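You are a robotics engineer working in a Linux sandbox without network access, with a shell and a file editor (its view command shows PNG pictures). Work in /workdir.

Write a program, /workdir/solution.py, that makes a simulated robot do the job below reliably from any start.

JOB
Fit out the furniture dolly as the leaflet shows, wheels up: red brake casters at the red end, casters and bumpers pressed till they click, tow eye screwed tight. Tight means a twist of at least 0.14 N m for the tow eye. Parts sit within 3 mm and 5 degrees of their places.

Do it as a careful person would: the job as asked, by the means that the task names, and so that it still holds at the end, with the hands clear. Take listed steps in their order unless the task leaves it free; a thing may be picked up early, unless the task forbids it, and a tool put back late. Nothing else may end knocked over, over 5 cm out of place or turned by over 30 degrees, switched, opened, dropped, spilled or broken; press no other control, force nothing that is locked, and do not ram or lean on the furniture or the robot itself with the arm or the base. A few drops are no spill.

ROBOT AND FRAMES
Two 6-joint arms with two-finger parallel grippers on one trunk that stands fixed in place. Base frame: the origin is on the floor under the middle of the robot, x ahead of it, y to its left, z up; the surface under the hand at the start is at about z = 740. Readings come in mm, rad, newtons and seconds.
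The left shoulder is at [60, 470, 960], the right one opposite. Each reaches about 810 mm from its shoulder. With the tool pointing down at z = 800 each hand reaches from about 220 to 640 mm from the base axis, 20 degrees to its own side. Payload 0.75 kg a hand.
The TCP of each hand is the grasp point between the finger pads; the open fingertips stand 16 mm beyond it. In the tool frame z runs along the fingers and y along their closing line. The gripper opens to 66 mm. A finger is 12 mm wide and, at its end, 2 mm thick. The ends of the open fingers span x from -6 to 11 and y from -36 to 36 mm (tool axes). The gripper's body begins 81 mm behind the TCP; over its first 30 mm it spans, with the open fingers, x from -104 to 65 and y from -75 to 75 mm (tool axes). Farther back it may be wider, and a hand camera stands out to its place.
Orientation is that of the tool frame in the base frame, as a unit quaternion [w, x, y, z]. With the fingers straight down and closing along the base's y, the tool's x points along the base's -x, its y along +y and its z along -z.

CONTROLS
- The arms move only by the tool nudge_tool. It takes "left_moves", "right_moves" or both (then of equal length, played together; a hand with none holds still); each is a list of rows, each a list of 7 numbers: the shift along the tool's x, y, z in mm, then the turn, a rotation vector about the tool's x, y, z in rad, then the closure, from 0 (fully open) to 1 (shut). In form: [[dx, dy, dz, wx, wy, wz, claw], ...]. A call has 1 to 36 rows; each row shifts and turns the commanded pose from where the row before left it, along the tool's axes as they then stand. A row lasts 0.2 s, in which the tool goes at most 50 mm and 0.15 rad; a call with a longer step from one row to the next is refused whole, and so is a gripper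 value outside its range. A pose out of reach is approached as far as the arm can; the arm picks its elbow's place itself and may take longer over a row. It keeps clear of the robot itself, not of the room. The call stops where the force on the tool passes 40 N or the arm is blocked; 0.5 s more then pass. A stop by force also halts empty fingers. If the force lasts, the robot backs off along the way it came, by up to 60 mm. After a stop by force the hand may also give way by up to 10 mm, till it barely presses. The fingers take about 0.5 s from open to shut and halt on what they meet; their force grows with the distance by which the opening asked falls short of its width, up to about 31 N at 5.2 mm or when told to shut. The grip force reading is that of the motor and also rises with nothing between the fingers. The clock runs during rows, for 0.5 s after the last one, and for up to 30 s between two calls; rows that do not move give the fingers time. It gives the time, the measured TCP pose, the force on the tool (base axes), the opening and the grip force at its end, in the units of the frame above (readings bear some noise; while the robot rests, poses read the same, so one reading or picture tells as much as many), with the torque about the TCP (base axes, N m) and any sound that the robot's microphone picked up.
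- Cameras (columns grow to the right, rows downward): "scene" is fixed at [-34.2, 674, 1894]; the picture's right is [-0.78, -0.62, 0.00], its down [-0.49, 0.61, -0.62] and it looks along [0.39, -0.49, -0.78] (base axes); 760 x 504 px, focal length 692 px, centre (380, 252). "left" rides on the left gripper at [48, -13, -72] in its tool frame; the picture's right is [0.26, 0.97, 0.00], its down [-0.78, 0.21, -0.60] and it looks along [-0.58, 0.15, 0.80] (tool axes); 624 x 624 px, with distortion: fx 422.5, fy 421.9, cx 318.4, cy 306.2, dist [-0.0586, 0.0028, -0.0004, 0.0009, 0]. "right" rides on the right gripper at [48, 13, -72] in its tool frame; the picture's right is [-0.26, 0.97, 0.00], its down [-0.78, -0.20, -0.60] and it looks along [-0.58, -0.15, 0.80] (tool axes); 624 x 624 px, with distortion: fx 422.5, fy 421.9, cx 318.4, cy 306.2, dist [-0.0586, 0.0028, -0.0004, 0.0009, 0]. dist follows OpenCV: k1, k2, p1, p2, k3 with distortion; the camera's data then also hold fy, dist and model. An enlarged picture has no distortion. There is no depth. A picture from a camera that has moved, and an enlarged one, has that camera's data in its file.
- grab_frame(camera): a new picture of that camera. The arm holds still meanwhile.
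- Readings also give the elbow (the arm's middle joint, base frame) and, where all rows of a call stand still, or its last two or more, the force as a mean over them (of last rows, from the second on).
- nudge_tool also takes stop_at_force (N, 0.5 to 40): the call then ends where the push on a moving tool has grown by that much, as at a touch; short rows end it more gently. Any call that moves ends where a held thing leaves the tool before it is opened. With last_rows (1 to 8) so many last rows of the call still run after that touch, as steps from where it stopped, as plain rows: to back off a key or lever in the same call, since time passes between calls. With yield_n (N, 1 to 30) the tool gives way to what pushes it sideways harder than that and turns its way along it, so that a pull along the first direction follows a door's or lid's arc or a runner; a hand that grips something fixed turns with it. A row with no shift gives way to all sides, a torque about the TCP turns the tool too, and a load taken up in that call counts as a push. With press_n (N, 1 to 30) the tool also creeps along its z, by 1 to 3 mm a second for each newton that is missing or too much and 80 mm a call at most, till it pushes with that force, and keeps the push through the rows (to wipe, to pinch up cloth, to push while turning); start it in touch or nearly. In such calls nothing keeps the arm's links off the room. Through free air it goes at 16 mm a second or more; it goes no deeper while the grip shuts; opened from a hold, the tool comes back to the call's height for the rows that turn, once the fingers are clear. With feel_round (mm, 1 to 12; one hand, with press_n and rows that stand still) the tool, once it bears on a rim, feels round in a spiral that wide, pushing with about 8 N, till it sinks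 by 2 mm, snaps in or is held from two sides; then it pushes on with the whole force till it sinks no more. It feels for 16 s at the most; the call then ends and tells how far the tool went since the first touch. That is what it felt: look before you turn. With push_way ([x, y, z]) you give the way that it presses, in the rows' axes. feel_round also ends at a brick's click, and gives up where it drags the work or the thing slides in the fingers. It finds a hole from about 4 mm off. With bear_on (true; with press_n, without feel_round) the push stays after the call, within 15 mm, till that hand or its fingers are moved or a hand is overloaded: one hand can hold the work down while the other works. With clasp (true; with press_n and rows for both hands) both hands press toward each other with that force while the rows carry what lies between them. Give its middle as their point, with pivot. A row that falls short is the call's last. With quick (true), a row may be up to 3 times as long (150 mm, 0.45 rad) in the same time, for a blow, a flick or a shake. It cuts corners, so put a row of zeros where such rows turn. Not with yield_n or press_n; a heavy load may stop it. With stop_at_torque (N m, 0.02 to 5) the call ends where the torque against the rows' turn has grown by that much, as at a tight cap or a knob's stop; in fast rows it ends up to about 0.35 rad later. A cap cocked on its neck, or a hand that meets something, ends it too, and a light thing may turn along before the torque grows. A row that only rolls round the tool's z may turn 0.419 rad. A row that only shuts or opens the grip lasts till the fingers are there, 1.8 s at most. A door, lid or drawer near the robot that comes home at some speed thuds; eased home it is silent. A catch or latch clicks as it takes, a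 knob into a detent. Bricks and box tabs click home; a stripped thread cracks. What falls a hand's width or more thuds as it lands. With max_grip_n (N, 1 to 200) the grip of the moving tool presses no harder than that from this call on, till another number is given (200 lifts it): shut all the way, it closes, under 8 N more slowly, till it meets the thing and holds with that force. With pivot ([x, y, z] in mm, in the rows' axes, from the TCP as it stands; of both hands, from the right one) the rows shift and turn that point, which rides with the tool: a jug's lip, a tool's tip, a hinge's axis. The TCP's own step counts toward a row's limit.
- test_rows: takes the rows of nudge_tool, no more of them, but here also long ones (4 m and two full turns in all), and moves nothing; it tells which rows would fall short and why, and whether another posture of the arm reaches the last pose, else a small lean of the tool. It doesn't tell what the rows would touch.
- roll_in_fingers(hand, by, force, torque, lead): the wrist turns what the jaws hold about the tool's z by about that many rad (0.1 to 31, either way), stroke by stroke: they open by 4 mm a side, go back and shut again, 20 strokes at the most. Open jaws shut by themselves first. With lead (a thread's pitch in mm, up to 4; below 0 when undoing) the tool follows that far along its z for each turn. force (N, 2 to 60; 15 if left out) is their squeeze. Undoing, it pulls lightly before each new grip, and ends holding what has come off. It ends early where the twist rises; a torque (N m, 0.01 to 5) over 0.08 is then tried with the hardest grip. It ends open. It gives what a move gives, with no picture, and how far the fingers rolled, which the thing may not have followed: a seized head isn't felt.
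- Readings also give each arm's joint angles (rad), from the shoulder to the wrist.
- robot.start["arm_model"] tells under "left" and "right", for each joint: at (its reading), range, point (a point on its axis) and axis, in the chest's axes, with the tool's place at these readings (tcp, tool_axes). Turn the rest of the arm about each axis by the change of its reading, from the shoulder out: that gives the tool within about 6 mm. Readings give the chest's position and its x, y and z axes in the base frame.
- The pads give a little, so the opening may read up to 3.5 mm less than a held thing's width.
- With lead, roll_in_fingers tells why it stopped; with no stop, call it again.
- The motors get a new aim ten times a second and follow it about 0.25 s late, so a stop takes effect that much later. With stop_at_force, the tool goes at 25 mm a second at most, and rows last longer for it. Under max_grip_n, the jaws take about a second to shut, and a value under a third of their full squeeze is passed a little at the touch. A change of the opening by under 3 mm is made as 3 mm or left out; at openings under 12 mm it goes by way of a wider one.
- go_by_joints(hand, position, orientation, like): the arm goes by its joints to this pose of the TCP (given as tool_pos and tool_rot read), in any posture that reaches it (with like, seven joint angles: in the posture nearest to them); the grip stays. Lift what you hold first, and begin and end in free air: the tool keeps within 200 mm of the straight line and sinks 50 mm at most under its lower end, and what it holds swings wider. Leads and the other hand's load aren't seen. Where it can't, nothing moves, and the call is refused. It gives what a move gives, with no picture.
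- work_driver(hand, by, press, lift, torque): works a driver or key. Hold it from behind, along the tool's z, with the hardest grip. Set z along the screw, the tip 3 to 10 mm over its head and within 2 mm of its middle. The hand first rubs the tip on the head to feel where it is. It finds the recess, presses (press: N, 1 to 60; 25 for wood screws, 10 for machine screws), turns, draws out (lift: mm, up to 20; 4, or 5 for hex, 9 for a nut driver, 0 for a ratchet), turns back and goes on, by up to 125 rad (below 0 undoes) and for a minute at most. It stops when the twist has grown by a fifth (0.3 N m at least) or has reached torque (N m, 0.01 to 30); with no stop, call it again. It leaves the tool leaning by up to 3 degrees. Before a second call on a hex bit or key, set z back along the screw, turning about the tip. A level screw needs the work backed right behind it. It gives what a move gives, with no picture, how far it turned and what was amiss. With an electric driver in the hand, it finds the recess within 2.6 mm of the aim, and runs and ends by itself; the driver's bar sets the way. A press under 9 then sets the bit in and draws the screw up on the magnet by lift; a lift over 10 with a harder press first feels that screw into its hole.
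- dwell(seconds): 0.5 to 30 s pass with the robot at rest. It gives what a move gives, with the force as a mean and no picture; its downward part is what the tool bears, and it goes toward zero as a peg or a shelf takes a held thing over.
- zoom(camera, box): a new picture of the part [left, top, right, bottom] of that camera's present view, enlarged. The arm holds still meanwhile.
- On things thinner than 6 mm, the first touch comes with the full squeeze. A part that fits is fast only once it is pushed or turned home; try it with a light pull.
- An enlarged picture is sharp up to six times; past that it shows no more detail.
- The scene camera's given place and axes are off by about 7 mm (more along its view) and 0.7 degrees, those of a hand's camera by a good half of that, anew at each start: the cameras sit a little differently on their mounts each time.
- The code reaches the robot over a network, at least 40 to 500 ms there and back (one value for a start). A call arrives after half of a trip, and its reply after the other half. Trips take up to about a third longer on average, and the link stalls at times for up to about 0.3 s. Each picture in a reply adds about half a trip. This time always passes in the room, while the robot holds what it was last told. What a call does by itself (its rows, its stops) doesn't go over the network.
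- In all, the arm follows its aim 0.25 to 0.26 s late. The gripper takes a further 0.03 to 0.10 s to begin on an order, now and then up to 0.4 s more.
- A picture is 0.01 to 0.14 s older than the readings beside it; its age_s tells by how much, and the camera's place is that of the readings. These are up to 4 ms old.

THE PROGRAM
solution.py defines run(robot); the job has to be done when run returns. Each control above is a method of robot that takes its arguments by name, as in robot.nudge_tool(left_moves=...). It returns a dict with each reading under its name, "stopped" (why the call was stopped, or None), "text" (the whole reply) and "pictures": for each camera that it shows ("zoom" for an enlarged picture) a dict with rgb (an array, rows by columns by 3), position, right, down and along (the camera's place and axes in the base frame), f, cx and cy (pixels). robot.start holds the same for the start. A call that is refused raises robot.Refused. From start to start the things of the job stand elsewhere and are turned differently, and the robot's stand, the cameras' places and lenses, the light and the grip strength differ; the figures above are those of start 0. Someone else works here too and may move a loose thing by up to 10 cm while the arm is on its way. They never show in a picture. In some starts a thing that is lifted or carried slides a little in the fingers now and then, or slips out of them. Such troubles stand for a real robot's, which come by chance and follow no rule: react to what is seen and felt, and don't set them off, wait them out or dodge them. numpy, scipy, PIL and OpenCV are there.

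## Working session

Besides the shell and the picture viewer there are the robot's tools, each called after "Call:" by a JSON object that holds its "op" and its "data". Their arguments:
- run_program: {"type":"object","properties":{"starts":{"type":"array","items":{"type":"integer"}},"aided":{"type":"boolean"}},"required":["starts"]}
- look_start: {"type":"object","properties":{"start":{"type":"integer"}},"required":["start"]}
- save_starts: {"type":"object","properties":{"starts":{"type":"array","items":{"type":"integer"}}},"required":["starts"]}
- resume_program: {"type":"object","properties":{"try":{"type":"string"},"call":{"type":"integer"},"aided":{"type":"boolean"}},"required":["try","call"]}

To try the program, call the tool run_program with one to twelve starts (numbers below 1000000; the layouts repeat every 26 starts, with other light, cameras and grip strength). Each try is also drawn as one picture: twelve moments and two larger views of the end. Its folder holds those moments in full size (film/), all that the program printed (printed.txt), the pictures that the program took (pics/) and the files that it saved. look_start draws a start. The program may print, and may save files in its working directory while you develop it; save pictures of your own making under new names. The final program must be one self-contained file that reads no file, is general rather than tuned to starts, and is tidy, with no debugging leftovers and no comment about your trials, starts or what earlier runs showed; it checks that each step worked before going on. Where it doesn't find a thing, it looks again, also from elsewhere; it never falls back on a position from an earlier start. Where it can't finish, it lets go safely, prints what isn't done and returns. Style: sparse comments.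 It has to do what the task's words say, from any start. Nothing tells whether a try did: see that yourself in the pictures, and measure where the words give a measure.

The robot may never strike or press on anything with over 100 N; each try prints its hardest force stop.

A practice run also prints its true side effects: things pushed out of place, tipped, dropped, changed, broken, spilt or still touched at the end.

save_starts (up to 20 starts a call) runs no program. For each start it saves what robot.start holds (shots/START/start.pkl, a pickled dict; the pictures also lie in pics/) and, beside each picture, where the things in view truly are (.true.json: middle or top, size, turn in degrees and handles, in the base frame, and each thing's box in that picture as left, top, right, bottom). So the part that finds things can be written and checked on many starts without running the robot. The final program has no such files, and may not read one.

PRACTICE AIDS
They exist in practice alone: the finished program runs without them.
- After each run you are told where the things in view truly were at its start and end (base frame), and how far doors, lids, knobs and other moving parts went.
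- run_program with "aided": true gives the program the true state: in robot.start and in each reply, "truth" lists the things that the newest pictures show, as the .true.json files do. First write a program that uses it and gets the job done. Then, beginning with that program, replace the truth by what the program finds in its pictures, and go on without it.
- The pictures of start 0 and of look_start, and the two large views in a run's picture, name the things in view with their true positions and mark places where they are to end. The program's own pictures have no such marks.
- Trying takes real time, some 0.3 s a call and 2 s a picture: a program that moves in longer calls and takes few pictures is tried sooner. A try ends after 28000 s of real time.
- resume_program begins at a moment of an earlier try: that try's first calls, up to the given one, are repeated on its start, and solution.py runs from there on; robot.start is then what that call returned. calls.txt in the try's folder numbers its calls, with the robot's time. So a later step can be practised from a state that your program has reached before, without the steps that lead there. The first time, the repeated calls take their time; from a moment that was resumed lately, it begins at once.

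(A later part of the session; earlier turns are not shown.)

```bash
cd /workdir; cat src/i_eyes.py src/k_job.py
```

```text
# ---------------------------------------------------------------- moving about and looking

WAIT = {hand: Pose((290, 440 * side, 960), downward(0)) for hand, side in SIDE.items()}
PARK = {hand: Pose((236, 618 * side, 1000), downward(40 * DEG * side)) for hand, side in SIDE.items()}
CALIBRATION_VIEWS = [(380, 120, 930, -20, 0), (500, 130, 900, -130, 0), (370, 0, 900, 50, 12),
                     (400, 60, 960, 0, 15), (430, 200, 940, -70, 0), (350, -40, 940, -20, 20)]
GOOD_SCORE = {"eye": 0.6, "plain caster": 0.52, "brake caster": 0.52, "caster block": 0.5, "tray": 0.5}


def good(kind, fit):
    return fit.score > GOOD_SCORE.get(kind, 0.6) and fit.count > 20


class Looker:
    """Takes the hands about over the table and keeps what is known of it up to date."""

    def __init__(self, robot):
        self.body = Body(robot)
        self.arms, self.world = self.body.arms, World(self.body)
        self.loads = {}                    # for a hand that holds a part: the part and the grip
        self.last_seen, self.surveying = None, True

    def carried(self, hand):
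        return self.loads[hand][0] if hand in self.loads else None

    def way_to(self, arm, goal):
        """Poses that lead up, across and down to a goal, clear of the table's things and the other hand."""
        points = np.concatenate(hand_points(OPENING))
        if arm.name in self.loads:
            thing, grip = self.loads[arm.name]
            points = np.concatenate([points, grip.tool.inv() @ part_points(thing.kind)])
        start, other = arm.tool, self.arms[OTHER[arm.name]].tool.p
        level = max(start.p[2], goal.p[2])
        ends = [Pose((*pose.p[:2], level), pose.R) for pose in (start, goal)]
        beside = [pose.moved(EY * SIDE[arm.name] * 100 * (norm(pose.p - other) < 300)) for pose in ends]
        if norm(goal.p - start.p) < 30 and norm(rotvec(start.R.T @ goal.R)) < 0.2:
            return [goal]
        heights = widened(self.world.heights(self.carried(arm.name)), 21)
        path = [arm.tool_at(q) for q in arm.line(*map(arm.solve, beside))] + ends + beside
        cloud = np.concatenate([pose @ points for pose in path])
        rise = np.clip((heights[cells_of(cloud)] + 20 - cloud[:, 2]).max(), 0, 140)
        way = [start]
        for pose in [pose.moved(EZ * rise) for pose in (ends[0], *beside, ends[1])]:
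            way += [pose] * bool(norm(gap(pose, way[-1]) * (1, 1, 1, 100, 100, 100)) > 6)
        return way[1:] + [goal]

    def travel(self, arm, goal, opening=None):
        if opening is not None:
            arm.claw = 1 - opening / OPENING
        self.body.follow({arm: self.way_to(arm, goal)})

    def send(self, places, hands=HANDS):
        routes = {self.arms[hand]: self.way_to(self.arms[hand], places[hand]) for hand in hands
                  if norm(self.arms[hand].tool.p - places[hand].p) > 40}
        if routes:
            self.body.follow(routes)

    def make_room_for(self, arm):
        other = self.arms[OTHER[arm.name]]
        if other.tool.p[1] * SIDE[other.name] < 400:
            self.send(WAIT, [other.name])

    def overlook(self, arm, point, distance=200, like=None):
        """A picture of a point from above, by whichever attitude of the hand is easiest."""
        like, mount = arm.tool.R if like is None else like, arm.mount()
        sight = mount.p + distance * mount.R @ unit(vec(0, -0.16, 1))
        attitudes = [downward(yaw * DEG, tilt * DEG) for yaw in range(0, 360, 15) for tilt in (-30, -15, 0, 15, 30)]
        views = [Grip(Pose(-R @ sight, R), OPENING, norm(rotvec(R.T @ like)) / 2 + max((R @ unit(sight - mount.p))[2] + 0.85, 0) * 5)
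                 for R in attitudes]
        cost = Relief(self.world.heights() + 18).cost(arm, [Pose(point)], views, lift=0)[0]
        if not np.isfinite(cost.min()):
            if distance > 400:
                raise Trouble("a place is out of sight")
            return self.overlook(arm, point, distance + 60, like)
        self.make_room_for(arm)
        self.travel(arm, Pose(point) @ views[cost.argmin()].tool, OPENING)
        return self.body.photo(arm.name)

    def nearer_arm(self, point):
        return min(self.arms.values(), key=lambda arm: norm(point - arm.shoulder))

    def surroundings(self, picture, without=None):
        """What may hide or back a thing in a picture: the things on the table and those in the hands."""
        held = {thing: (SHAPES[thing.kind], (picture.tool if hand == picture.camera else self.arms[hand].tool) @ grip.tool.inv())
                for hand, (thing, grip) in self.loads.items()}
        things = [(thing, held.get(thing) or (SHAPES[thing.kind], thing.pose)) for thing in self.world.things if thing is not without]
        return [shape for _, shape in things if picture.camera == "scene" or norm(shape[1].p - picture.pose.p) < 450]

    def see_frame(self, picture, shift=4.0, tilt=1.0):
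        """Learn from the frame in a picture; tells whether it is seen."""
        body, others = self.body, self.surroundings(picture)
        frame, doubt = body.frame, np.sqrt(np.diag(body.cov)[Body.SLOTS["frame"]])
        cov = about(spread(shift, tilt), frame.p - picture.pose.p) + spread((doubt[0], doubt[1], 0), 0, doubt[2] / DEG)
        distance = (picture.pose.p[2] - TABLE - RAIL_TOP) * 1.2
        radius = np.clip(picture.f[0] * (1.5 * (shift + doubt[0]) / distance + tilt * DEG), 20, 110)
        spins = (0, -1, 1) if tilt > 2 or doubt[2] > 1.5 * DEG else (0,)
        guesses = [frame.turned(turn(EZ * spin * max(doubt[2], 3 * DEG))) for spin in spins]
        fit = locate(picture, SHAPES["frame"], guesses, cov, radius, others, tries=1 + len(spins))
        fit = refine(picture, SHAPES["frame"], fit.pose, cov, others, prior=frame, reaches=(4, 3, 2.5))
        if fit.score < 0.42 or fit.count < 45:
            return False
        noise = about(spread(0.5, 0.15), frame.p - picture.pose.p) if picture.camera != "scene" else spread(0.5, 0.15)
        for _ in range(2):
            state, cov, surprise = body.learn(picture, fit, lambda state: flat(*state[Body.SLOTS["frame"]]), noise)
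            if surprise < 30:
                break
            body.doubt_frame(6, 2)
        body.accept(state, cov)
        body.aim(picture)
        return True

    def check_frame(self, picture, doubt=1.0):
        """The same from close by, where the hand's place beside the frame is what counts."""
        self.body.doubt_arm(self.arms[picture.camera], doubt)
        self.body.doubt_frame(doubt / 2, doubt / 5)
        return self.see_frame(picture) or self.see_frame(picture, 12, 2.5)

    def see(self, picture, thing, play, pose=None, cov=None):
        """The fit of a thing within `play` mm of where it is expected."""
        pose, others = pose or thing.pose, self.world.scene()[:1] + self.surroundings(picture, thing)
        spins = range(-20, 21, 5) if thing.kind == "eye" else (0,) if play < 10 or thing.kind == "bushing" else (0, -12, 12)
        guesses = [pose.turned(turn(EZ * spin * DEG), pose @ LOOKS[thing.kind].patch) for spin in spins]
        if thing.kind == "eye":
            return find_eye(picture, guesses, play, others, cov)
        radius = np.clip(picture.f[0] * play / norm(pose.p - picture.pose.p), 12, 70)
        cov = spread((play / 2, play / 2, 2), 0.5 if thing.kind in FIXTURES else 2.5, 7) if cov is None else cov
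        return locate(picture, SHAPES[thing.kind], guesses, cov, radius, others)

    def see_block(self, picture, block):
        """The fit of a block, also if it has been moved."""
        fit = self.see(picture, block, 14)
        if not good(block.kind, fit):
            evidence = Evidence(picture, self.world.scene(block))
            for found in evidence.search(block.kind, lambda points: np.linalg.norm(points - block.pose.p, axis=-1) < 160, 2):
                fit = found if quality(block.kind, found) > 0.7 and found.score > fit.score + 0.1 else fit
            if block.kind == "caster block" and fit.pose.R[:, 0] @ block.pose.R[:, 0] < 0:
                fit.pose = fit.pose.turned(turn(EZ * math.pi))
        return fit

    def review(self, picture):
        """Refit the loose things that a hand's picture shows."""
        for thing in self.world.loose(*FIXTURES) + self.world.loose(*PARTS):
            in_view = picture.shows(picture.project(thing.middle), 35) and norm(thing.middle - picture.pose.p) < 340
            if in_view and thing not in map(self.carried, HANDS):
                fit = self.see_block(picture, thing) if thing.kind in FIXTURES[:2] else self.see(picture, thing, 14)
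                if good(thing.kind, fit):
                    self.world.settle(thing, fit.pose)

    def confirm(self, picture, thing):
        """Make sure of where a part lies. One that is not there, nor close by, counts as missing from now on."""
        world, best = self.world, self.see(picture, thing, 18)
        # A part on its side looks much alike in several poses, so all of them are tried.
        if not good(thing.kind, best) or tilt_of(thing.pose.R) > 30 * DEG and best.score < 0.85:
            world.things.remove(thing)
            for odds, _, fit, _ in world.candidates([picture], [thing.kind]):
                close = norm(fit.pose.p - thing.pose.p) < (60 if good(thing.kind, best) else 200)
                if close and odds * quality(thing.kind, fit) > 0.5 and fit.score > best.score + 0.03:
                    best = fit
            if not good(thing.kind, best):
                world.refuted.append((thing.kind, thing.pose.p))
                self.last_seen = thing.middle
                raise Trouble(f"the {thing.kind} is not where it was")
            world.things.append(thing)
        world.settle(thing, best.pose)

    def gather(self, pictures, pool):
        """Find missing things in pictures, the plainest kinds first; weak finds stay in the pool."""
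        for kinds in (FIXTURES, ("brake caster", "bumper", "bushing"), ("plain caster", "eye")):
            pool += self.world.candidates(pictures, kinds if kinds is not FIXTURES or self.surveying else ())
            self.world.take_in(pool, 0.7)
        pool[:] = [find for find in pool if quality(find[1], find[2]) > 0.25 and self.world.missing([find[1]])]
        for picture in pictures:
            picture.blurs.clear()

    def scene_views(self):
        """The scene camera's whole picture, then enlarged ones of the table's right, middle and left."""
        self.send(PARK)
        pictures = [self.body.photo("scene")]
        for ys in ((-480, -140), (-170, 170), (140, 480)):
            pixels = pictures[0].project(np.array(list(itertools.product((250, 730), ys, (TABLE, TABLE + 60)))))
            low, high = np.maximum(pixels.min(0), 0), np.minimum(pixels.max(0), pictures[0].size)
            if (high - low).min() > 30:
                pictures.append(self.body.photo("scene", (*low, *high)))
        return pictures

    def find_frame(self, pictures):
        for picture in pictures:
            fits = Evidence(picture, []).search("frame", self.world.inside, 2)
            fit = max(fits, key=lambda fit: fit.rank, default=None)
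            if fit and quality("frame", fit) > 0.55:
                self.body.reset_frame(fit.pose, 15, 1.5)
                for view in [view for view in pictures if view.shows(view.project(fit.pose.p), 40)][-1:]:
                    self.body.aim(view)
                    self.see_frame(view, 3, 0.3)
                return True
        return False

    def find_anew(self):
        """Look for the frame and the blocks by the scene camera."""
        views = self.scene_views()
        self.find_frame(views)
        for block, view in itertools.product(self.world.of(*FIXTURES[:2]), views[1:]):
            if view.shows(view.project(block.middle), 60):
                fit = self.see_block(view, block)
                self.world.settle(block, fit.pose if good(block.kind, fit) else block.pose)

    def sweep(self, first=()):
        """Pictures by the hands' cameras: of some places first, then of the whole table."""
        grid = [vec(x, y, TABLE) for y in (-300, -150, 0, 150, 300, 440, -440) for x in (360, 510, 660)]
        side = np.mean([-1 if kind in CASTERS else 1 for kind in self.world.missing()] or [0])
        for point in [*first, *sorted(grid, key=lambda point: abs(point[1] - 280 * side))]:
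            with contextlib.suppress(Trouble):
                yield self.overlook(self.nearer_arm(point), point, 270)

    def search(self, kind, pool=None):
        """Look for missing parts until one of this kind is loose, or without a kind until all are found."""
        world = self.world

        def wanting():
            return world.missing([kind] if kind else PARTS)

        if pool is None and wanting():
            pool = []
            if self.last_seen is not None:
                self.gather([next(self.sweep([self.last_seen]))], pool)
            if wanting():
                self.gather(self.scene_views()[1:], pool)
        if wanting():
            pool.sort(key=lambda find: -quality(find[1], find[2]))
            hints = []
            for _, _, fit, _ in pool:
                hints += [fit.pose.p] * all(norm(fit.pose.p - hint) > 60 for hint in hints)
            for picture in self.sweep(hints[:4]):
                self.review(picture)
                self.gather([picture], pool)
                world.take_in([find for find in pool if find[3].picture is picture], 0.6)
                if not wanting():
                    break
            world.take_in(pool, 0.45)

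    def survey(self):
        """Find the frame, calibrate the arms and cameras by it, and find all the other things."""
        body, world = self.body, self.world
        unsure = [hand for hand in HANDS if body.calibrate_mount(body.develop(hand, body.first_pictures[hand])).score < 0.4]
        views = self.scene_views()
        if not self.find_frame(views) and not any(self.find_frame([picture]) for picture in self.sweep()):
            raise Trouble("the frame is nowhere to be seen")
        world.first_yaw, near = body.frame.yaw, []
        for hand, side in SIDE.items():
            arm, seen = self.arms[hand], 0
            for k, (x, y, z, yaw, tilt) in enumerate(CALIBRATION_VIEWS):
                if seen < 3:
                    self.make_room_for(arm)
                    self.travel(arm, Pose((x, y * side, z), downward(yaw * side * DEG, tilt * DEG)))
                    if hand in unsure and body.calibrate_mount(body.photo(hand)).score > 0.4:
                        unsure.remove(hand)
                    near.append(body.photo(hand))
                    seen += self.see_frame(near[-1], *((10, 4) if seen < 2 else (6, 2.5)))
                    near[-1].blurs.clear()
        for picture in views + near:
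            body.aim(picture)
        pool = []
        world.take_in(world.candidates(views[:1], FIXTURES), 0.7)
        self.gather(views[1:], pool)
        for picture in near:
            self.review(picture)
            self.gather([picture] * bool(world.missing()), pool)
        world.map_table(views + near)
        if world.missing():
            self.search(None, pool)
            world.map_table(views + near)
        self.surveying, world.leeway = False, 70

    def check_load(self, arm, picture):
        """Fit the held part in the fingers; tells whether it has slid much."""
        thing, grip = self.loads[arm.name]
        if arm.opening < grip.width - 4.5:
            raise Trouble(f"the {thing.kind} has slipped")
        if thing.kind == "eye" and grip.mounts:
            return False                   # held by its faces, it shows too little of itself
        shape, others = SHAPES[thing.kind], self.world.scene()[:1] + self.surroundings(picture, thing)
        expected, pinch, axes = picture.tool @ grip.tool.inv(), picture.tool @ PINCH, picture.tool.R
        backdrop = "table" if unit(pinch - picture.pose.p)[2] < -0.6 else None
        free = 20 if grip.swivels else 4 if thing.kind == "eye" else 1.2
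        best, sure = Fit(expected), GOOD_SCORE.get(thing.kind, 0.6) + 0.12
        for shift, pitch, pitches in ((1.5, 3, (0,)), (3, 5, (0, -7, 7)), (6, 12, range(-35, 36, 7))):
            cov = about(spread((shift, 0.6, shift), (free, pitch, free), axes=axes), expected.p - pinch)
            guesses = [expected.turned(turn(axes[:, 1] * angle * DEG), pinch) for angle in pitches]
            if thing.kind == "eye":
                fit = find_eye(picture, guesses, 1.5 * shift, others, cov)
            else:
                fit = locate(picture, shape, guesses, cov, 8 * shift, others, backdrop, tries=1 + len(pitches) // 3)
            # Between the pads a part can slide and swing, but not move across them.
            across = (fit.pose @ (expected.inv() @ pinch) - pinch) @ axes[:, 1]
            if abs(across) < 2.2 and fit.score > best.score + 0.05:
                best = fit
            if best.score > sure:
                break
        if best.score < sure - 0.35:
            return False
        self.loads[arm.name] = thing, grip.slid(best.pose.inv() @ picture.tool)
        change = gap(best.pose, expected)
        return norm(change[:3]) > 7 or norm(np.cross(change[3:], expected.R[:, 2])) > 10 * DEG


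# ---------------------------------------------------------------- the job

class Job(Fitter):
    def __init__(self, robot):
        super().__init__(robot)
        self.steps = leaflet_steps()

    def open_seats(self):
        return [seat for step in self.steps for seat in step if not seat.thing]

    def bring(self, thing, goals, finish, mounting=True):
        """Carry a part to one of the poses that `goals` gives and do `finish` there."""
        if thing not in map(self.carried, HANDS) and self.loads:
            self.empty_hands()
        for _ in range(9):
            if not self.loads:
                self.take(thing, goals, mounting)
            hand = next(iter(self.loads))
            arm = self.arms[hand]
            cost, step, pose, taken = Route(self.world, thing, goals(), mounting, self.loads[hand][1]).next(hand)
            if not np.isfinite(cost):
                break
            self.make_room_for(arm)
            with contextlib.suppress(Slid):
                if step == "goal":
                    return finish(arm, pose)
                if step == "rest":
                    self.set_down(arm, pose)
                else:
                    self.hand_over(arm, pose, taken)
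        raise Trouble(f"there is no way for the {thing.kind}")

    def cheapest(self, seat):
        """The loose part that is easiest to bring to a seat, and the cost of that."""
        frame = self.body.frame
        things = self.world.loose(seat.kind)
        begun = [thing for thing in things if norm((thing.pose.p - frame @ seat.point)[:2]) < 12]
        things = [thing for thing in things if thing in map(self.carried, HANDS)] or begun or things
        routes = [Route(self.world, thing, seat.goals(frame)) for thing in things]
        costs = [route.taking()[0] for route in routes]
        if min(costs) > RELAY + 1:
            costs = [route.first()[0] for route in routes]
        return min(costs) if borne(self.world, stacked([frame]), seat.point)[0] else np.inf, routes[np.argmin(costs)].thing

    def shift_frame(self, seat, cost):
        """Move the frame if that makes a seat much easier to fill; tells whether it did."""
        body, world, slot = self.body, self.world, Body.SLOTS["frame"]
        here = body.state[slot].copy()
        for shift in itertools.islice(shifts_for(world, seat, [other for other in self.open_seats() if other is not seat]), 10):
            if shift.find_grips(world) > 10:
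                continue
            body.state[slot] = (*shift.path[-1].p[:2], shift.path[-1].yaw)
            gain = min(cost, TOO_HARD) - self.cheapest(seat)[0] - RELAY * (1 + len(shift.in_the_way))
            body.state[slot] = here
            if gain > 0:
                for thing in shift.in_the_way:
                    places = world.on_table(thing, avoid=shift.swept(), count=30)
                    if not places:
                        raise Trouble("there is no room on the table")
                    self.bring(thing, lambda: places, self.set_down, mounting=False)
                self.slide_frame(shift)
                return True
        return False

    def next_seat(self, step):
        """The farthest seat first, so that nothing is in the way; of the bumpers the nearer, before the frame is moved."""
        def distance(seat):
            parts = self.world.loose(seat.kind)
            arms = [self.nearer_arm(thing.middle) for thing in parts]
            return min(norm(self.body.frame @ seat.point - arm.shoulder) for arm in arms)

        return (min if step[0].kind == "bumper" else max)((seat for seat in step if not seat.thing), key=distance)

    def fill_one(self, step):
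        kind = step[0].kind
        self.search(kind)
        if not self.world.loose(kind):
            raise Trouble(f"no {kind} is to be found")
        seat = self.next_seat(step)
        cost, thing = self.cheapest(seat)
        if cost > 7.5 and not self.loads and self.shift_frame(seat, cost):
            return
        if not borne(self.world, stacked([self.body.frame]), seat.point)[0]:
            raise Trouble("the frame overhangs the table")
        fit = {"bushing": self.drop_in, "eye": self.screw_in}.get(kind, self.press_home)
        if kind == "eye" and not self.loads and norm(thing.pose.p - self.body.frame @ seat.point) < 12:
            done = self.screw_on(thing, seat)
        else:
            done = self.bring(thing, lambda: seat.goals(self.body.frame), lambda arm, goal: fit(arm, goal, seat))
        if done:
            seat.thing, thing.fitted = thing, True
            thing.place(flat(*seat.point[:2], (self.body.frame.inv() @ thing.pose).yaw, seat.point[2]), self.body)

    def empty_hands(self):
        """After trouble: note a part that has slipped out, put down one that is still held, and come up."""
        body, world = self.body, self.world
        for hand, (thing, grip) in list(self.loads.items()):
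            arm = self.arms[hand]
            body.play({arm: arm.still(2)})
            if arm.opening < grip.width - 4.5:
                self.last_seen = self.held_pose(arm).p * (1, 1, 0) + EZ * TABLE
                world.things.remove(thing)
                del self.loads[hand]
            else:
                body.follow({arm: [arm.tool.moved(EZ * 35)]})
                self.lay_down(arm)
        body.grip(OPENING, *self.arms.values())
        body.follow({arm: [arm.tool.moved(EZ * np.clip(890 - arm.tool.p[2], 0, 60))] for arm in self.arms.values()})

    def lay_down(self, arm):
        """Put the held part back, or on the table in a way that it rests, or else as it is held."""
        thing, grip = self.loads[arm.name]
        stances = LOOKS[thing.kind].stances[thing.kind in CASTERS:] + [resting(thing.kind, -self.held_pose(arm).R[2])]
        relief = Relief(self.world.heights(thing))
        back = [thing.pose] * bool(not thing.body or self.world.in_hole(thing, thing.pose))
        for poses in itertools.chain([back], (self.world.on_table(thing, [stance], arms=[arm]) for stance in stances)):
            cost = relief.cost(arm, poses, [grip.narrowed()])[:, 0] if poses else [np.inf]
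            if np.isfinite(min(cost)):
                self.make_room_for(arm)
                with contextlib.suppress(Trouble, Slid):
                    return self.set_down(arm, poses[np.argmin(cost)])
                raise Trouble(f"the {thing.kind} cannot be put down")
        raise Trouble(f"there is no place for the {thing.kind}")

    def work(self):
        self.survey()
        for step in self.steps:
            for _ in range(6 + 4 * len(step)):
                if all(seat.thing for seat in step):
                    break
                try:
                    self.fill_one(step)
                except Trouble as trouble:
                    self.recover(trouble)
            if not all(seat.thing for seat in step):
                return

    def recover(self, trouble):
        for _ in range(3):
            with contextlib.suppress(Trouble):
                if isinstance(trouble, Lost):
                    self.body.follow({arm: [arm.tool.moved(EZ * np.clip(900 - arm.tool.p[2], 0, 70))] for arm in self.arms.values()})
                    self.find_anew()
                self.empty_hands()
                return


def run(robot):
    job = Job(robot)
    try:
        job.work()
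    except (Trouble, robot.Refused) as trouble:
        print("Stopped:", trouble)
    with contextlib.suppress(Trouble, robot.Refused):
        job.empty_hands()
        job.send(WAIT)
    left = [seat.name for seat in job.open_seats()]
    print("Not done: " + "; ".join(left) if left else "The dolly is fitted out.")
```

```bash
cd /workdir; cat src/j_hands.py
```

```text
# ---------------------------------------------------------------- taking, placing, pressing and screwing

# How far a part enters its seat, and how far its leading end lies below its origin.
ENTRY = {"bumper": PIN_HEIGHT, "bushing": SHANK, "eye": EYE_SHANK, "plain caster": STEM, "brake caster": STEM}
TIP = {**ENTRY, "bumper": 0.0}
HOVER, RISE = 5.0, 6.0                     # how far over its hole a part is lined up, and the run-up above that
DITHER = [(r * math.cos(a * DEG), r * math.sin(a * DEG)) for r, angles in ((0, (0, 0)), (1.6, (0, 180, 90, 270)), (0, (0,)),
                                                                           (3, (30, 210, 90, 270, 150, 330))) for a in angles]
PRESSES = (11, 17, 22, 27, 32)             # N, one after the other until the part clicks
TIGHT = 0.42                               # N m as read, the joint's friction included
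PITCH = 1.25


class Slid(Exception):
    """The part has moved in the fingers so far that its way has to be planned anew."""


class Lost(Trouble):
    """The frame or a block is not where it was."""


class Fitter(Looker):
    def take(self, thing, goals, mounting):
        """Pick a part up by the hand and grip that suit where it is going."""
        body, world = self.body, self.world
        cost, hand, grip = Route(world, thing, goals(), mounting).first()
        arm = self.arms[hand] if np.isfinite(cost) else self.nearer_arm(thing.middle)
        picture = self.overlook(arm, thing.middle, like=(thing.pose @ grip.tool).R)
        self.review(picture)
        self.confirm(picture, thing)
        cost, hand, grip = Route(world, thing, goals(), mounting).first()
        if not np.isfinite(cost):
            raise Trouble(f"the {thing.kind} cannot be reached")
        arm = self.arms[hand]
        self.make_room_for(arm)
        target = thing.pose @ grip.tool
        wide = Relief(world.heights(thing)).cost(arm, [thing.pose.moved(EZ * 14)], [Grip(grip.tool, OPENING)])[0, 0] < 0.4
        arm.claw = 0.0 if wide else 1 - grip.gape / OPENING
        body.follow({arm: self.way_to(arm, target.moved(EZ * 41)) + [target.moved(EZ * 16)]})
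        fit = self.see(body.photo(hand), thing, 9)
        thing.failed.append((hand, target.R))
        if not good(thing.kind, fit):
            body.follow({arm: [arm.tool.moved(EZ * 40)]})
            raise Trouble(f"the {thing.kind} is not between the fingers")
        world.settle(thing, fit.pose)
        target = thing.pose @ grip.tool
        arm.claw = 1 - grip.gape / OPENING
        body.follow({arm: [target.moved(EZ * 10), target]})
        body.trim(arm, target, PINCH, sideways=1.3)
        body.grip(0, arm)
        if abs(arm.opening - grip.width) > 3.5:
            body.grip(grip.gape, arm)
            body.follow({arm: [arm.tool.moved(EZ * 50)]})
            raise Trouble(f"the {thing.kind} was not gripped well")
        self.loads[hand] = thing, grip.slid(grip.tool @ Pose((target.inv() @ arm.tool).p * (1, 0, 1)))
        upright = tilt_of(thing.pose.R) < 20 * DEG
        body.follow({arm: [arm.tool.moved(EZ * (ENTRY[thing.kind] + 14 if upright else 35))]})
        self.check_load(arm, body.photo(hand))
        thing.failed.pop()

    def let_go(self, arm, pose):
        thing, grip = self.loads.pop(arm.name)
        self.body.grip(grip.gape, arm)
        self.world.settle(thing, pose)
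        self.body.follow({arm: [arm.tool.moved(EZ * 30 - arm.tool.R[:, 2] * 18)]})

    def hold_at(self, arm, pose):
        """The tool's pose that has the held part at this pose. An upright eye is held plumb, to be turned."""
        thing, grip = self.loads[arm.name]
        tool = pose @ grip.tool
        if thing.kind == "eye" and np.isfinite(grip.mount_cost) and tilt_of(pose.R) < DEG:
            return tool.turned(swing(tool.R[:, 2], -EZ), pose @ (-EZ * EYE_SHANK))
        return tool

    def held_pose(self, arm):
        return arm.tool @ self.loads[arm.name][1].tool.inv()

    def height_over(self, arm, goal):
        return self.held_pose(arm).p[2] - goal.p[2]

    def lower(self, arm, goal, height, force=0.0, rise=0.0):
        """Lead the held part to a height over its goal, first up by `rise`, and push; gives the height that it got to."""
        start = self.height_over(arm, goal) + rise
        steps = np.linspace(start, height, 2 + int(abs(start - height) / 5))
        path = [arm.solve(self.hold_at(arm, goal.moved(EZ * step))) for step in ([start, *steps] if rise else steps[1:])]
        return self.push_along(arm, goal, path, force)

    def push_along(self, arm, goal, path, force):
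        stopped = self.body.play({arm: arm.rows(path, -EZ * force, self.held_pose(arm).p) + arm.still(2)})
        if stopped and "left the tool" in stopped:
            raise Trouble(stopped)
        return self.height_over(arm, goal)

    def stir(self, arm, goal):
        """Push lightly while the waist and the wrist lead the part's tip round a small circle."""
        tip = self.held_pose(arm) @ (-EZ * TIP[self.carried(arm.name).kind])
        steer = np.linalg.pinv(arm.jacobian(arm.q, tip)[:2] * (1, 0, 0, 1, 1, 0))
        circle = [2.2 * vec(math.cos(angle), math.sin(angle)) for angle in np.arange(12) * math.pi / 6]
        return self.push_along(arm, goal, [arm.q + steer @ shift for shift in [*circle, vec(0, 0)]], 2)

    def wriggle(self, arm, goal):
        """Turn the held part a little about its axis, where it is; gives the goal turned likewise."""
        thing, grip = self.loads[arm.name]
        held, angles = self.held_pose(arm), vec(-28, 28) * DEG
        cost = Relief(self.world.heights(thing)).cost(arm, [goal.turned(turn(EZ * angle)) for angle in angles], [grip], 0)
        turns = [turn(EZ * angle) for angle in np.linspace(0, angles[cost.argmin()], 9)[1:]]
        self.push_along(arm, goal, [arm.solve(self.hold_at(arm, held.turned(R))) for R in turns], 1.5)
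        return goal.turned(turns[-1])

    def feel_down(self, arm, goal, height):
        """Lower the held part a little at a time, until it is at a height or rests on something; gives its height."""
        at, stalls = self.height_over(arm, goal), 0
        while at > height + 1 and stalls < 2:
            step = min(arm.stride, at - height + 1)
            before, at = at, self.lower(arm, goal, at - step, 1.5 * stalls)
            stalls = 0 if before - at > 0.4 * step else stalls + 1
        return at

    def peck(self, arm, goal, rim, depth):
        """Come down on a hole's rim as rehearsed and feel on for some depth; gives the height."""
        self.lower(arm, goal, rim - 1 - arm.stride, rise=RISE)
        return self.feel_down(arm, goal, rim - depth)

    def sight(self, arm, hole, doubt=0.3):
        """Look at the held part and its hole; tells whether the frame or block with the hole is seen."""
        picture = self.body.photo(arm.name)
        if hole.block:
            fit = self.see(picture, hole.block, 8)
            seen = fit.score > 0.35
            self.world.settle(hole.block, fit.pose if seen else hole.block.pose)
        else:
            seen = self.check_frame(picture, doubt)
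        if self.check_load(arm, picture):
            raise Slid
        return seen

    def approach(self, arm, hole, height):
        """Stop on the way to a hole where the held part hides the least of what tells its place, and look."""
        thing, grip = self.loads[arm.name]
        picture, relief = self.body.develop(arm.name, self.body.first_pictures[arm.name]), Relief(self.world.heights(thing))
        shape, base = SHAPES[hole.block.kind if hole.block else "frame"], hole.carrier

        def blur(pose):
            tool = self.hold_at(arm, pose)
            points = pose @ part_points(thing.kind)
            if (points[:, 2] < relief.levels[1][2][0][cells_of(points)]).any():
                return np.inf
            picture.pose = tool @ arm.mount()
            edges = Edges(picture, shape, base, [(SHAPES[thing.kind], pose)])
            pixels, slopes = pixel_slopes(picture, edges, base)
            information = slopes.T @ (slopes * (edges.weight * picture.shows(pixels))[:, None])
            cov = np.linalg.inv(information + np.linalg.inv(about(spread(4, 0.5), base.p - picture.pose.p)))
            return math.sqrt(np.trace(about(cov, hole.pose.p - base.p)[:2, :2])) + 0.1 * relief.cost(arm, [pose], [grip], 0)[0, 0]

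        places = [hole.pose.moved((x, y, height + 28)) for x, y in itertools.product((0, -35, 35), repeat=2)]
        self.travel(arm, self.hold_at(arm, min(places, key=blur)))
        if not self.sight(arm, hole, 1.5):
            raise Lost("the place for a part is not where it was")
        self.body.follow({arm: [self.hold_at(arm, hole.pose.moved(EZ * rise)) for rise in (height + 22, height + 2)]})

    def line_up(self, arm, hole, height, offset):
        """Bring the held part over its hole by sight, and rehearse the way down; gives the goal aimed at."""
        for _ in range(3):
            self.sight(arm, hole)
            goal = hole.pose.moved((*offset, 0))
            want = self.hold_at(arm, goal.moved(EZ * height))
            if not np.isfinite(arm.strain(want.R, want.p)):
                raise Slid
            miss = gap(want, arm.tool)
            for _ in range(2):
                self.lower(arm, goal, height, rise=RISE)
                arm.rested_freely()
            if norm(miss[:2]) < 4 and norm(miss[3:]) < 4 * DEG:
                break
        return goal

    def enter(self, arm, goal):
        """Start the held part into its hole; gives the goal as it is felt then."""
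        kind, hole = self.carried(arm.name).kind, Hole(self.world, goal)
        rim = ENTRY[kind]
        self.approach(arm, hole, rim + HOVER)
        for offset in DITHER:
            goal = self.line_up(arm, hole, rim + HOVER, offset)
            height = self.peck(arm, goal, rim, 12)
            if height > rim - (3 if kind == "bushing" else 9):
                self.stir(arm, goal)
                height = self.feel_down(arm, goal, rim - 12)
            # A bushing that binds in its socket is eased in by a twist; pushing would wedge it.
            if kind == "bushing" and rim - 9 < height < rim - 1:
                goal = self.wriggle(arm, goal)
                height = self.feel_down(arm, goal, rim - 12)
            if height < rim - 9:
                return goal.moved((self.held_pose(arm).p - goal.p) * (1, 1, 0))
            self.body.follow({arm: [self.hold_at(arm, goal.moved(EZ * (rim + HOVER + 4)))]})
        raise Trouble(f"the {kind} does not go into its hole")

    def stand_in(self, arm, goal):
        """Leave the held part standing in a hole; tells whether it was felt to go all the way down."""
        goal = self.enter(arm, goal)
        if self.feel_down(arm, goal, 2) > 6 and self.carried(arm.name).kind == "bushing":
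            goal = self.wriggle(arm, goal)
        height = self.feel_down(arm, goal, 2)
        self.let_go(arm, goal)
        return height < 6

    def set_down(self, arm, pose):
        """Leave the held part at a resting place."""
        thing = self.carried(arm.name)
        if self.world.in_hole(thing, pose):
            self.stand_in(arm, pose)
            return
        self.travel(arm, self.hold_at(arm, pose.moved(EZ * 14)))
        if self.check_load(arm, self.body.photo(arm.name)):
            raise Slid
        self.body.trim(arm, self.hold_at(arm, pose.moved(EZ * 10)), sideways=3, upright=4)
        self.feel_down(arm, pose, -3)
        self.let_go(arm, pose)

    def sits(self, arm, thing, seat):
        """How far above its seat a part is seen to sit; None if it is not there, or not straight."""
        picture = self.body.photo(arm.name)
        self.check_frame(picture)
        pose = Pose(self.body.frame @ seat.point, turn(EZ * thing.pose.yaw))
        fits = [self.see(picture, thing, 3, pose.moved(EZ * rise), spread((0.7, 0.7, 4), 1.5, 6)) for rise in (0, 8, 16)]
        fit = max(fits, key=lambda fit: fit.score)
        if fit.score > GOOD_SCORE.get(thing.kind, 0.6) - 0.1 and tilt_of(fit.pose.R) < 6 * DEG and norm((fit.pose.p - pose.p)[:2]) < 3.5:
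            return fit.pose.p[2] - pose.p[2]

    def drop_in(self, arm, goal, seat):
        thing = self.carried(arm.name)
        felt, height = self.stand_in(arm, goal), self.sits(arm, thing, seat)
        return felt if height is None else height < 3

    def press_home(self, arm, goal, seat):
        thing, clicks = self.carried(arm.name), self.body.clicks
        goal = self.enter(arm, goal)
        height = self.lower(arm, goal, 1, 4)
        for force in PRESSES:
            if self.body.clicks > clicks or height < -7:
                break
            height = self.lower(arm, goal, max(height - 2, 0) if height > 3 else height - 0.5, force)
        self.let_go(arm, goal)
        height = self.sits(arm, thing, seat)
        return self.body.clicks > clicks and (height is None or height < 4)

    def screw_in(self, arm, goal, seat):
        """Start the eye's thread, then turn it half a turn at a time until it is tight."""
        body, thing = self.body, self.carried(arm.name)
        goal = min(spun(goal, 5), key=lambda pose: abs(arm.solve(self.hold_at(arm, pose))[5] * arm.signs[5] + 2.7))
        hole, above = Hole(self.world, goal), EYE_SHANK + HOVER
        self.approach(arm, hole, above)
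        # A touch on the rail beside the insert tells the height that the eye must sink below.
        goal = self.line_up(arm, hole, above, body.frame.R[:2, 0] * 12)
        rim = self.peck(arm, goal, EYE_SHANK, 9)
        for offset in DITHER:
            body.follow({arm: [self.hold_at(arm, pose.moved(EZ * (rim + HOVER + 4))) for pose in (goal, hole.pose)]})
            goal = self.line_up(arm, hole, rim + HOVER, offset)
            self.peck(arm, goal, rim, 5)
            for _ in range(2):
                height = self.push_along(arm, goal, arm.rolled(2.75), 2)
            goal = flat(*goal.p[:2], self.held_pose(arm).yaw, goal.p[2])
            if height < rim - 2.8:
                break
        else:
            raise Trouble("the eye does not go into the insert")
        del self.loads[arm.name]
        body.grip(52, arm)
        self.world.settle(thing, goal.moved(EZ * 7))
        body.follow({arm: [arm.tool.moved(EZ * 14)]})
        return self.tighten(arm, thing, seat)

    def screw_on(self, thing, seat):
        """Go on with an eye that already stands in the insert."""
        arm = self.nearer_arm(thing.pose.p)
        self.make_room_for(arm)
        self.travel(arm, Pose(thing.pose.p + EZ * 55, downward(heading(thing.pose.p - arm.shoulder))), 58)
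        return self.tighten(arm, thing, seat)

    def see_eye_in(self, arm, thing, seat):
        """Find how the eye stands in the insert; gives its height, or None if it does not stand there."""
        picture = self.body.photo(arm.name)
        if not self.check_frame(picture):
            raise Lost("the frame is not where it was")
        axis = self.body.frame @ seat.point
        guesses = [pose for rise in (0, 3.5, 7) for pose in spun(Pose(axis + EZ * rise), 8, 180)]
        fit = find_eye(picture, guesses, 1.5, self.world.scene(thing), spread((0.7, 0.7, 2.5), 1.5, 5))
        if good("eye", fit) and norm((fit.pose.p - axis)[:2]) < 3.5:
            self.world.settle(thing, flat(*axis[:2], fit.pose.yaw, fit.pose.p[2]))
            return fit.pose.p[2] - axis[2]

    def tighten(self, arm, thing, seat):
        body, height, sure = self.body, 7.0, False
        for _ in range(24):
            height = height if sure else self.see_eye_in(arm, thing, seat)
            if height is None:
                break
            # The fingers close across the ring, the wrist as far back as it goes.
            axis = body.frame @ seat.point
            holds = [Pose(axis + EZ * (height + 34.5), downward(thing.pose.yaw + k * math.pi)) for k in range(2)]
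            hold = min(holds, key=lambda pose: abs(arm.solve(pose)[5] * arm.signs[5] + 1.55))
            body.follow({arm: [hold]})
            body.trim(arm, hold, sideways=1.5, upright=2.5, tries=3)
            body.grip(0, arm)
            start, sure = arm.roll, 2.5 < arm.opening < 10
            tight = sure and self.wind(arm, min(start + math.pi, 3.0))
            body.grip(52, arm)
            height = max(height - (arm.roll - start) * PITCH / (2 * math.pi), 0)
            self.world.settle(thing, flat(*axis[:2], arm.tool.yaw if sure else thing.pose.yaw, axis[2] + height))
            if tight:
                body.follow({arm: [arm.tool.moved(EZ * 20)]})
                height, sure = self.see_eye_in(arm, thing, seat), False
                if height is None or height < 2.5:
                    body.follow({arm: [arm.tool.moved(EZ * 30)]})
                    return True
        self.last_seen = thing.middle
        self.world.things.remove(thing)
        raise Trouble("the eye does not come tight")

    def wind(self, arm, end):
        """Roll the wrist on to an angle; tells whether the eye came tight before that."""
        while arm.roll < end - 0.25:
            if not self.body.play({arm: arm.rows(arm.rolled(end - arm.roll)) + arm.still(1)}, stop_at_torque=0.1):
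                break
            for _ in range(30):
                self.body.play({arm: arm.twist(0.022) + arm.still(1)})
                if arm.torque[2] > TIGHT:
                    self.body.play({arm: arm.twist(-0.035) + arm.still(1)})
                    return True
                if arm.roll > 3.02:
                    break
        return False

    def hand_over(self, giver, pose, taken):
        body, taker = self.body, self.arms[OTHER[giver.name]]
        thing, given = self.loads[giver.name]
        self.make_room_for(giver)
        self.travel(giver, self.hold_at(giver, pose))
        if self.check_load(giver, body.photo(giver.name)):
            raise Slid
        target = self.held_pose(giver) @ taken.tool
        way = target.R[:, 2]
        self.travel(taker, target.moved(-way * 95 + EY * SIDE[taker.name] * 40), OPENING)
        seen = self.held_pose(giver)
        for back, play in ((55, 14), (18, 7)):
            body.follow({taker: [(seen @ taken.tool).moved(-way * back)]})
            picture = body.photo(taker.name)
            fit = locate(picture, SHAPES[thing.kind], [seen], spread(play / 2, 3), play * 3.5, backdrop=None)
            if fit.score < 0.35:
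                body.follow({taker: [target.moved(-way * 95)]})
                raise Trouble(f"the {thing.kind} is not seen in the other hand")
            seen, taker.claw = fit.pose, 1 - taken.gape / OPENING
        target = seen @ taken.tool
        body.follow({taker: [target]})
        body.trim(taker, target, PINCH, sideways=1.3)
        body.grip(0, taker)
        leaving = giver if abs(taker.opening - taken.width) < 3.5 else taker
        if leaving is giver:
            self.loads = {taker.name: (thing, taken)}
        body.grip((given if leaving is giver else taken).gape, leaving)
        back = leaving.tool.moved(-leaving.tool.R[:, 2] * 70)
        body.follow({leaving: [back, back.moved(EY * SIDE[leaving.name] * 50 + EZ * 20)]})
        self.send(WAIT, [leaving.name])
        if leaving is taker:
            raise Trouble(f"the {thing.kind} was not gripped well")
        self.check_load(taker, body.photo(taker.name))

    def slide_frame(self, shift):
        """Take the frame by its rails with both hands and draw it along the table."""
        body, arms = self.body, list(self.arms.values())
        self.make_room_for(arms[0])
        for arm in arms:
            tool = shift.grips[arm.name].tool
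            self.travel(arm, (body.frame @ tool).moved(EZ * 40), OPENING)
            if not self.check_frame(body.photo(arm.name), 1.5) or norm(body.frame.p - shift.path[0].p) > 9:
                raise Lost("the frame is not where it was")
            frame = body.frame
            body.follow({arm: [(frame @ tool).moved(EZ * 20)]})
            body.trim(arm, (frame @ tool).moved(EZ * 18), PINCH, sideways=1.2, upright=3)
            body.follow({arm: [frame @ tool]})
            body.trim(arm, frame @ tool, PINCH, sideways=2.5, upright=2.5)
        body.grip(0, *arms)
        if all(abs(arm.opening - 54) < 4 for arm in arms):
            holds = {arm: shift.path[0].inv() @ arm.tool for arm in arms}
            path = [a.toward(b, share) for a, b in zip(shift.path, shift.path[1:]) for share in (0.25, 0.5, 0.75, 1)]
            body.play({arm: arm.rows([arm.solve(frame @ holds[arm]) for frame in path]) + arm.still(2) for arm in arms})
            ends = {arm: path[-1] @ holds[arm] for arm in arms}
            body.play({arm: arm.rows([arm.solve(ends[arm].moved((ends[arm].p - arm.tool.p) * (1, 1, 0)))]) + arm.still(2) for arm in arms})
            body.play({arm: arm.rows([arm.solve(ends[arm])]) + arm.still(1) for arm in arms})
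            body.reset_frame(path[-1].moved(np.mean([arm.tool.p - ends[arm].p for arm in arms], 0)), 7, 3)
        body.grip(OPENING, *arms)
        body.follow({arm: [arm.tool.moved(EZ * 55)] for arm in arms})
        for arm in arms:
            self.see_frame(body.photo(arm.name))
        self.send(WAIT)
```

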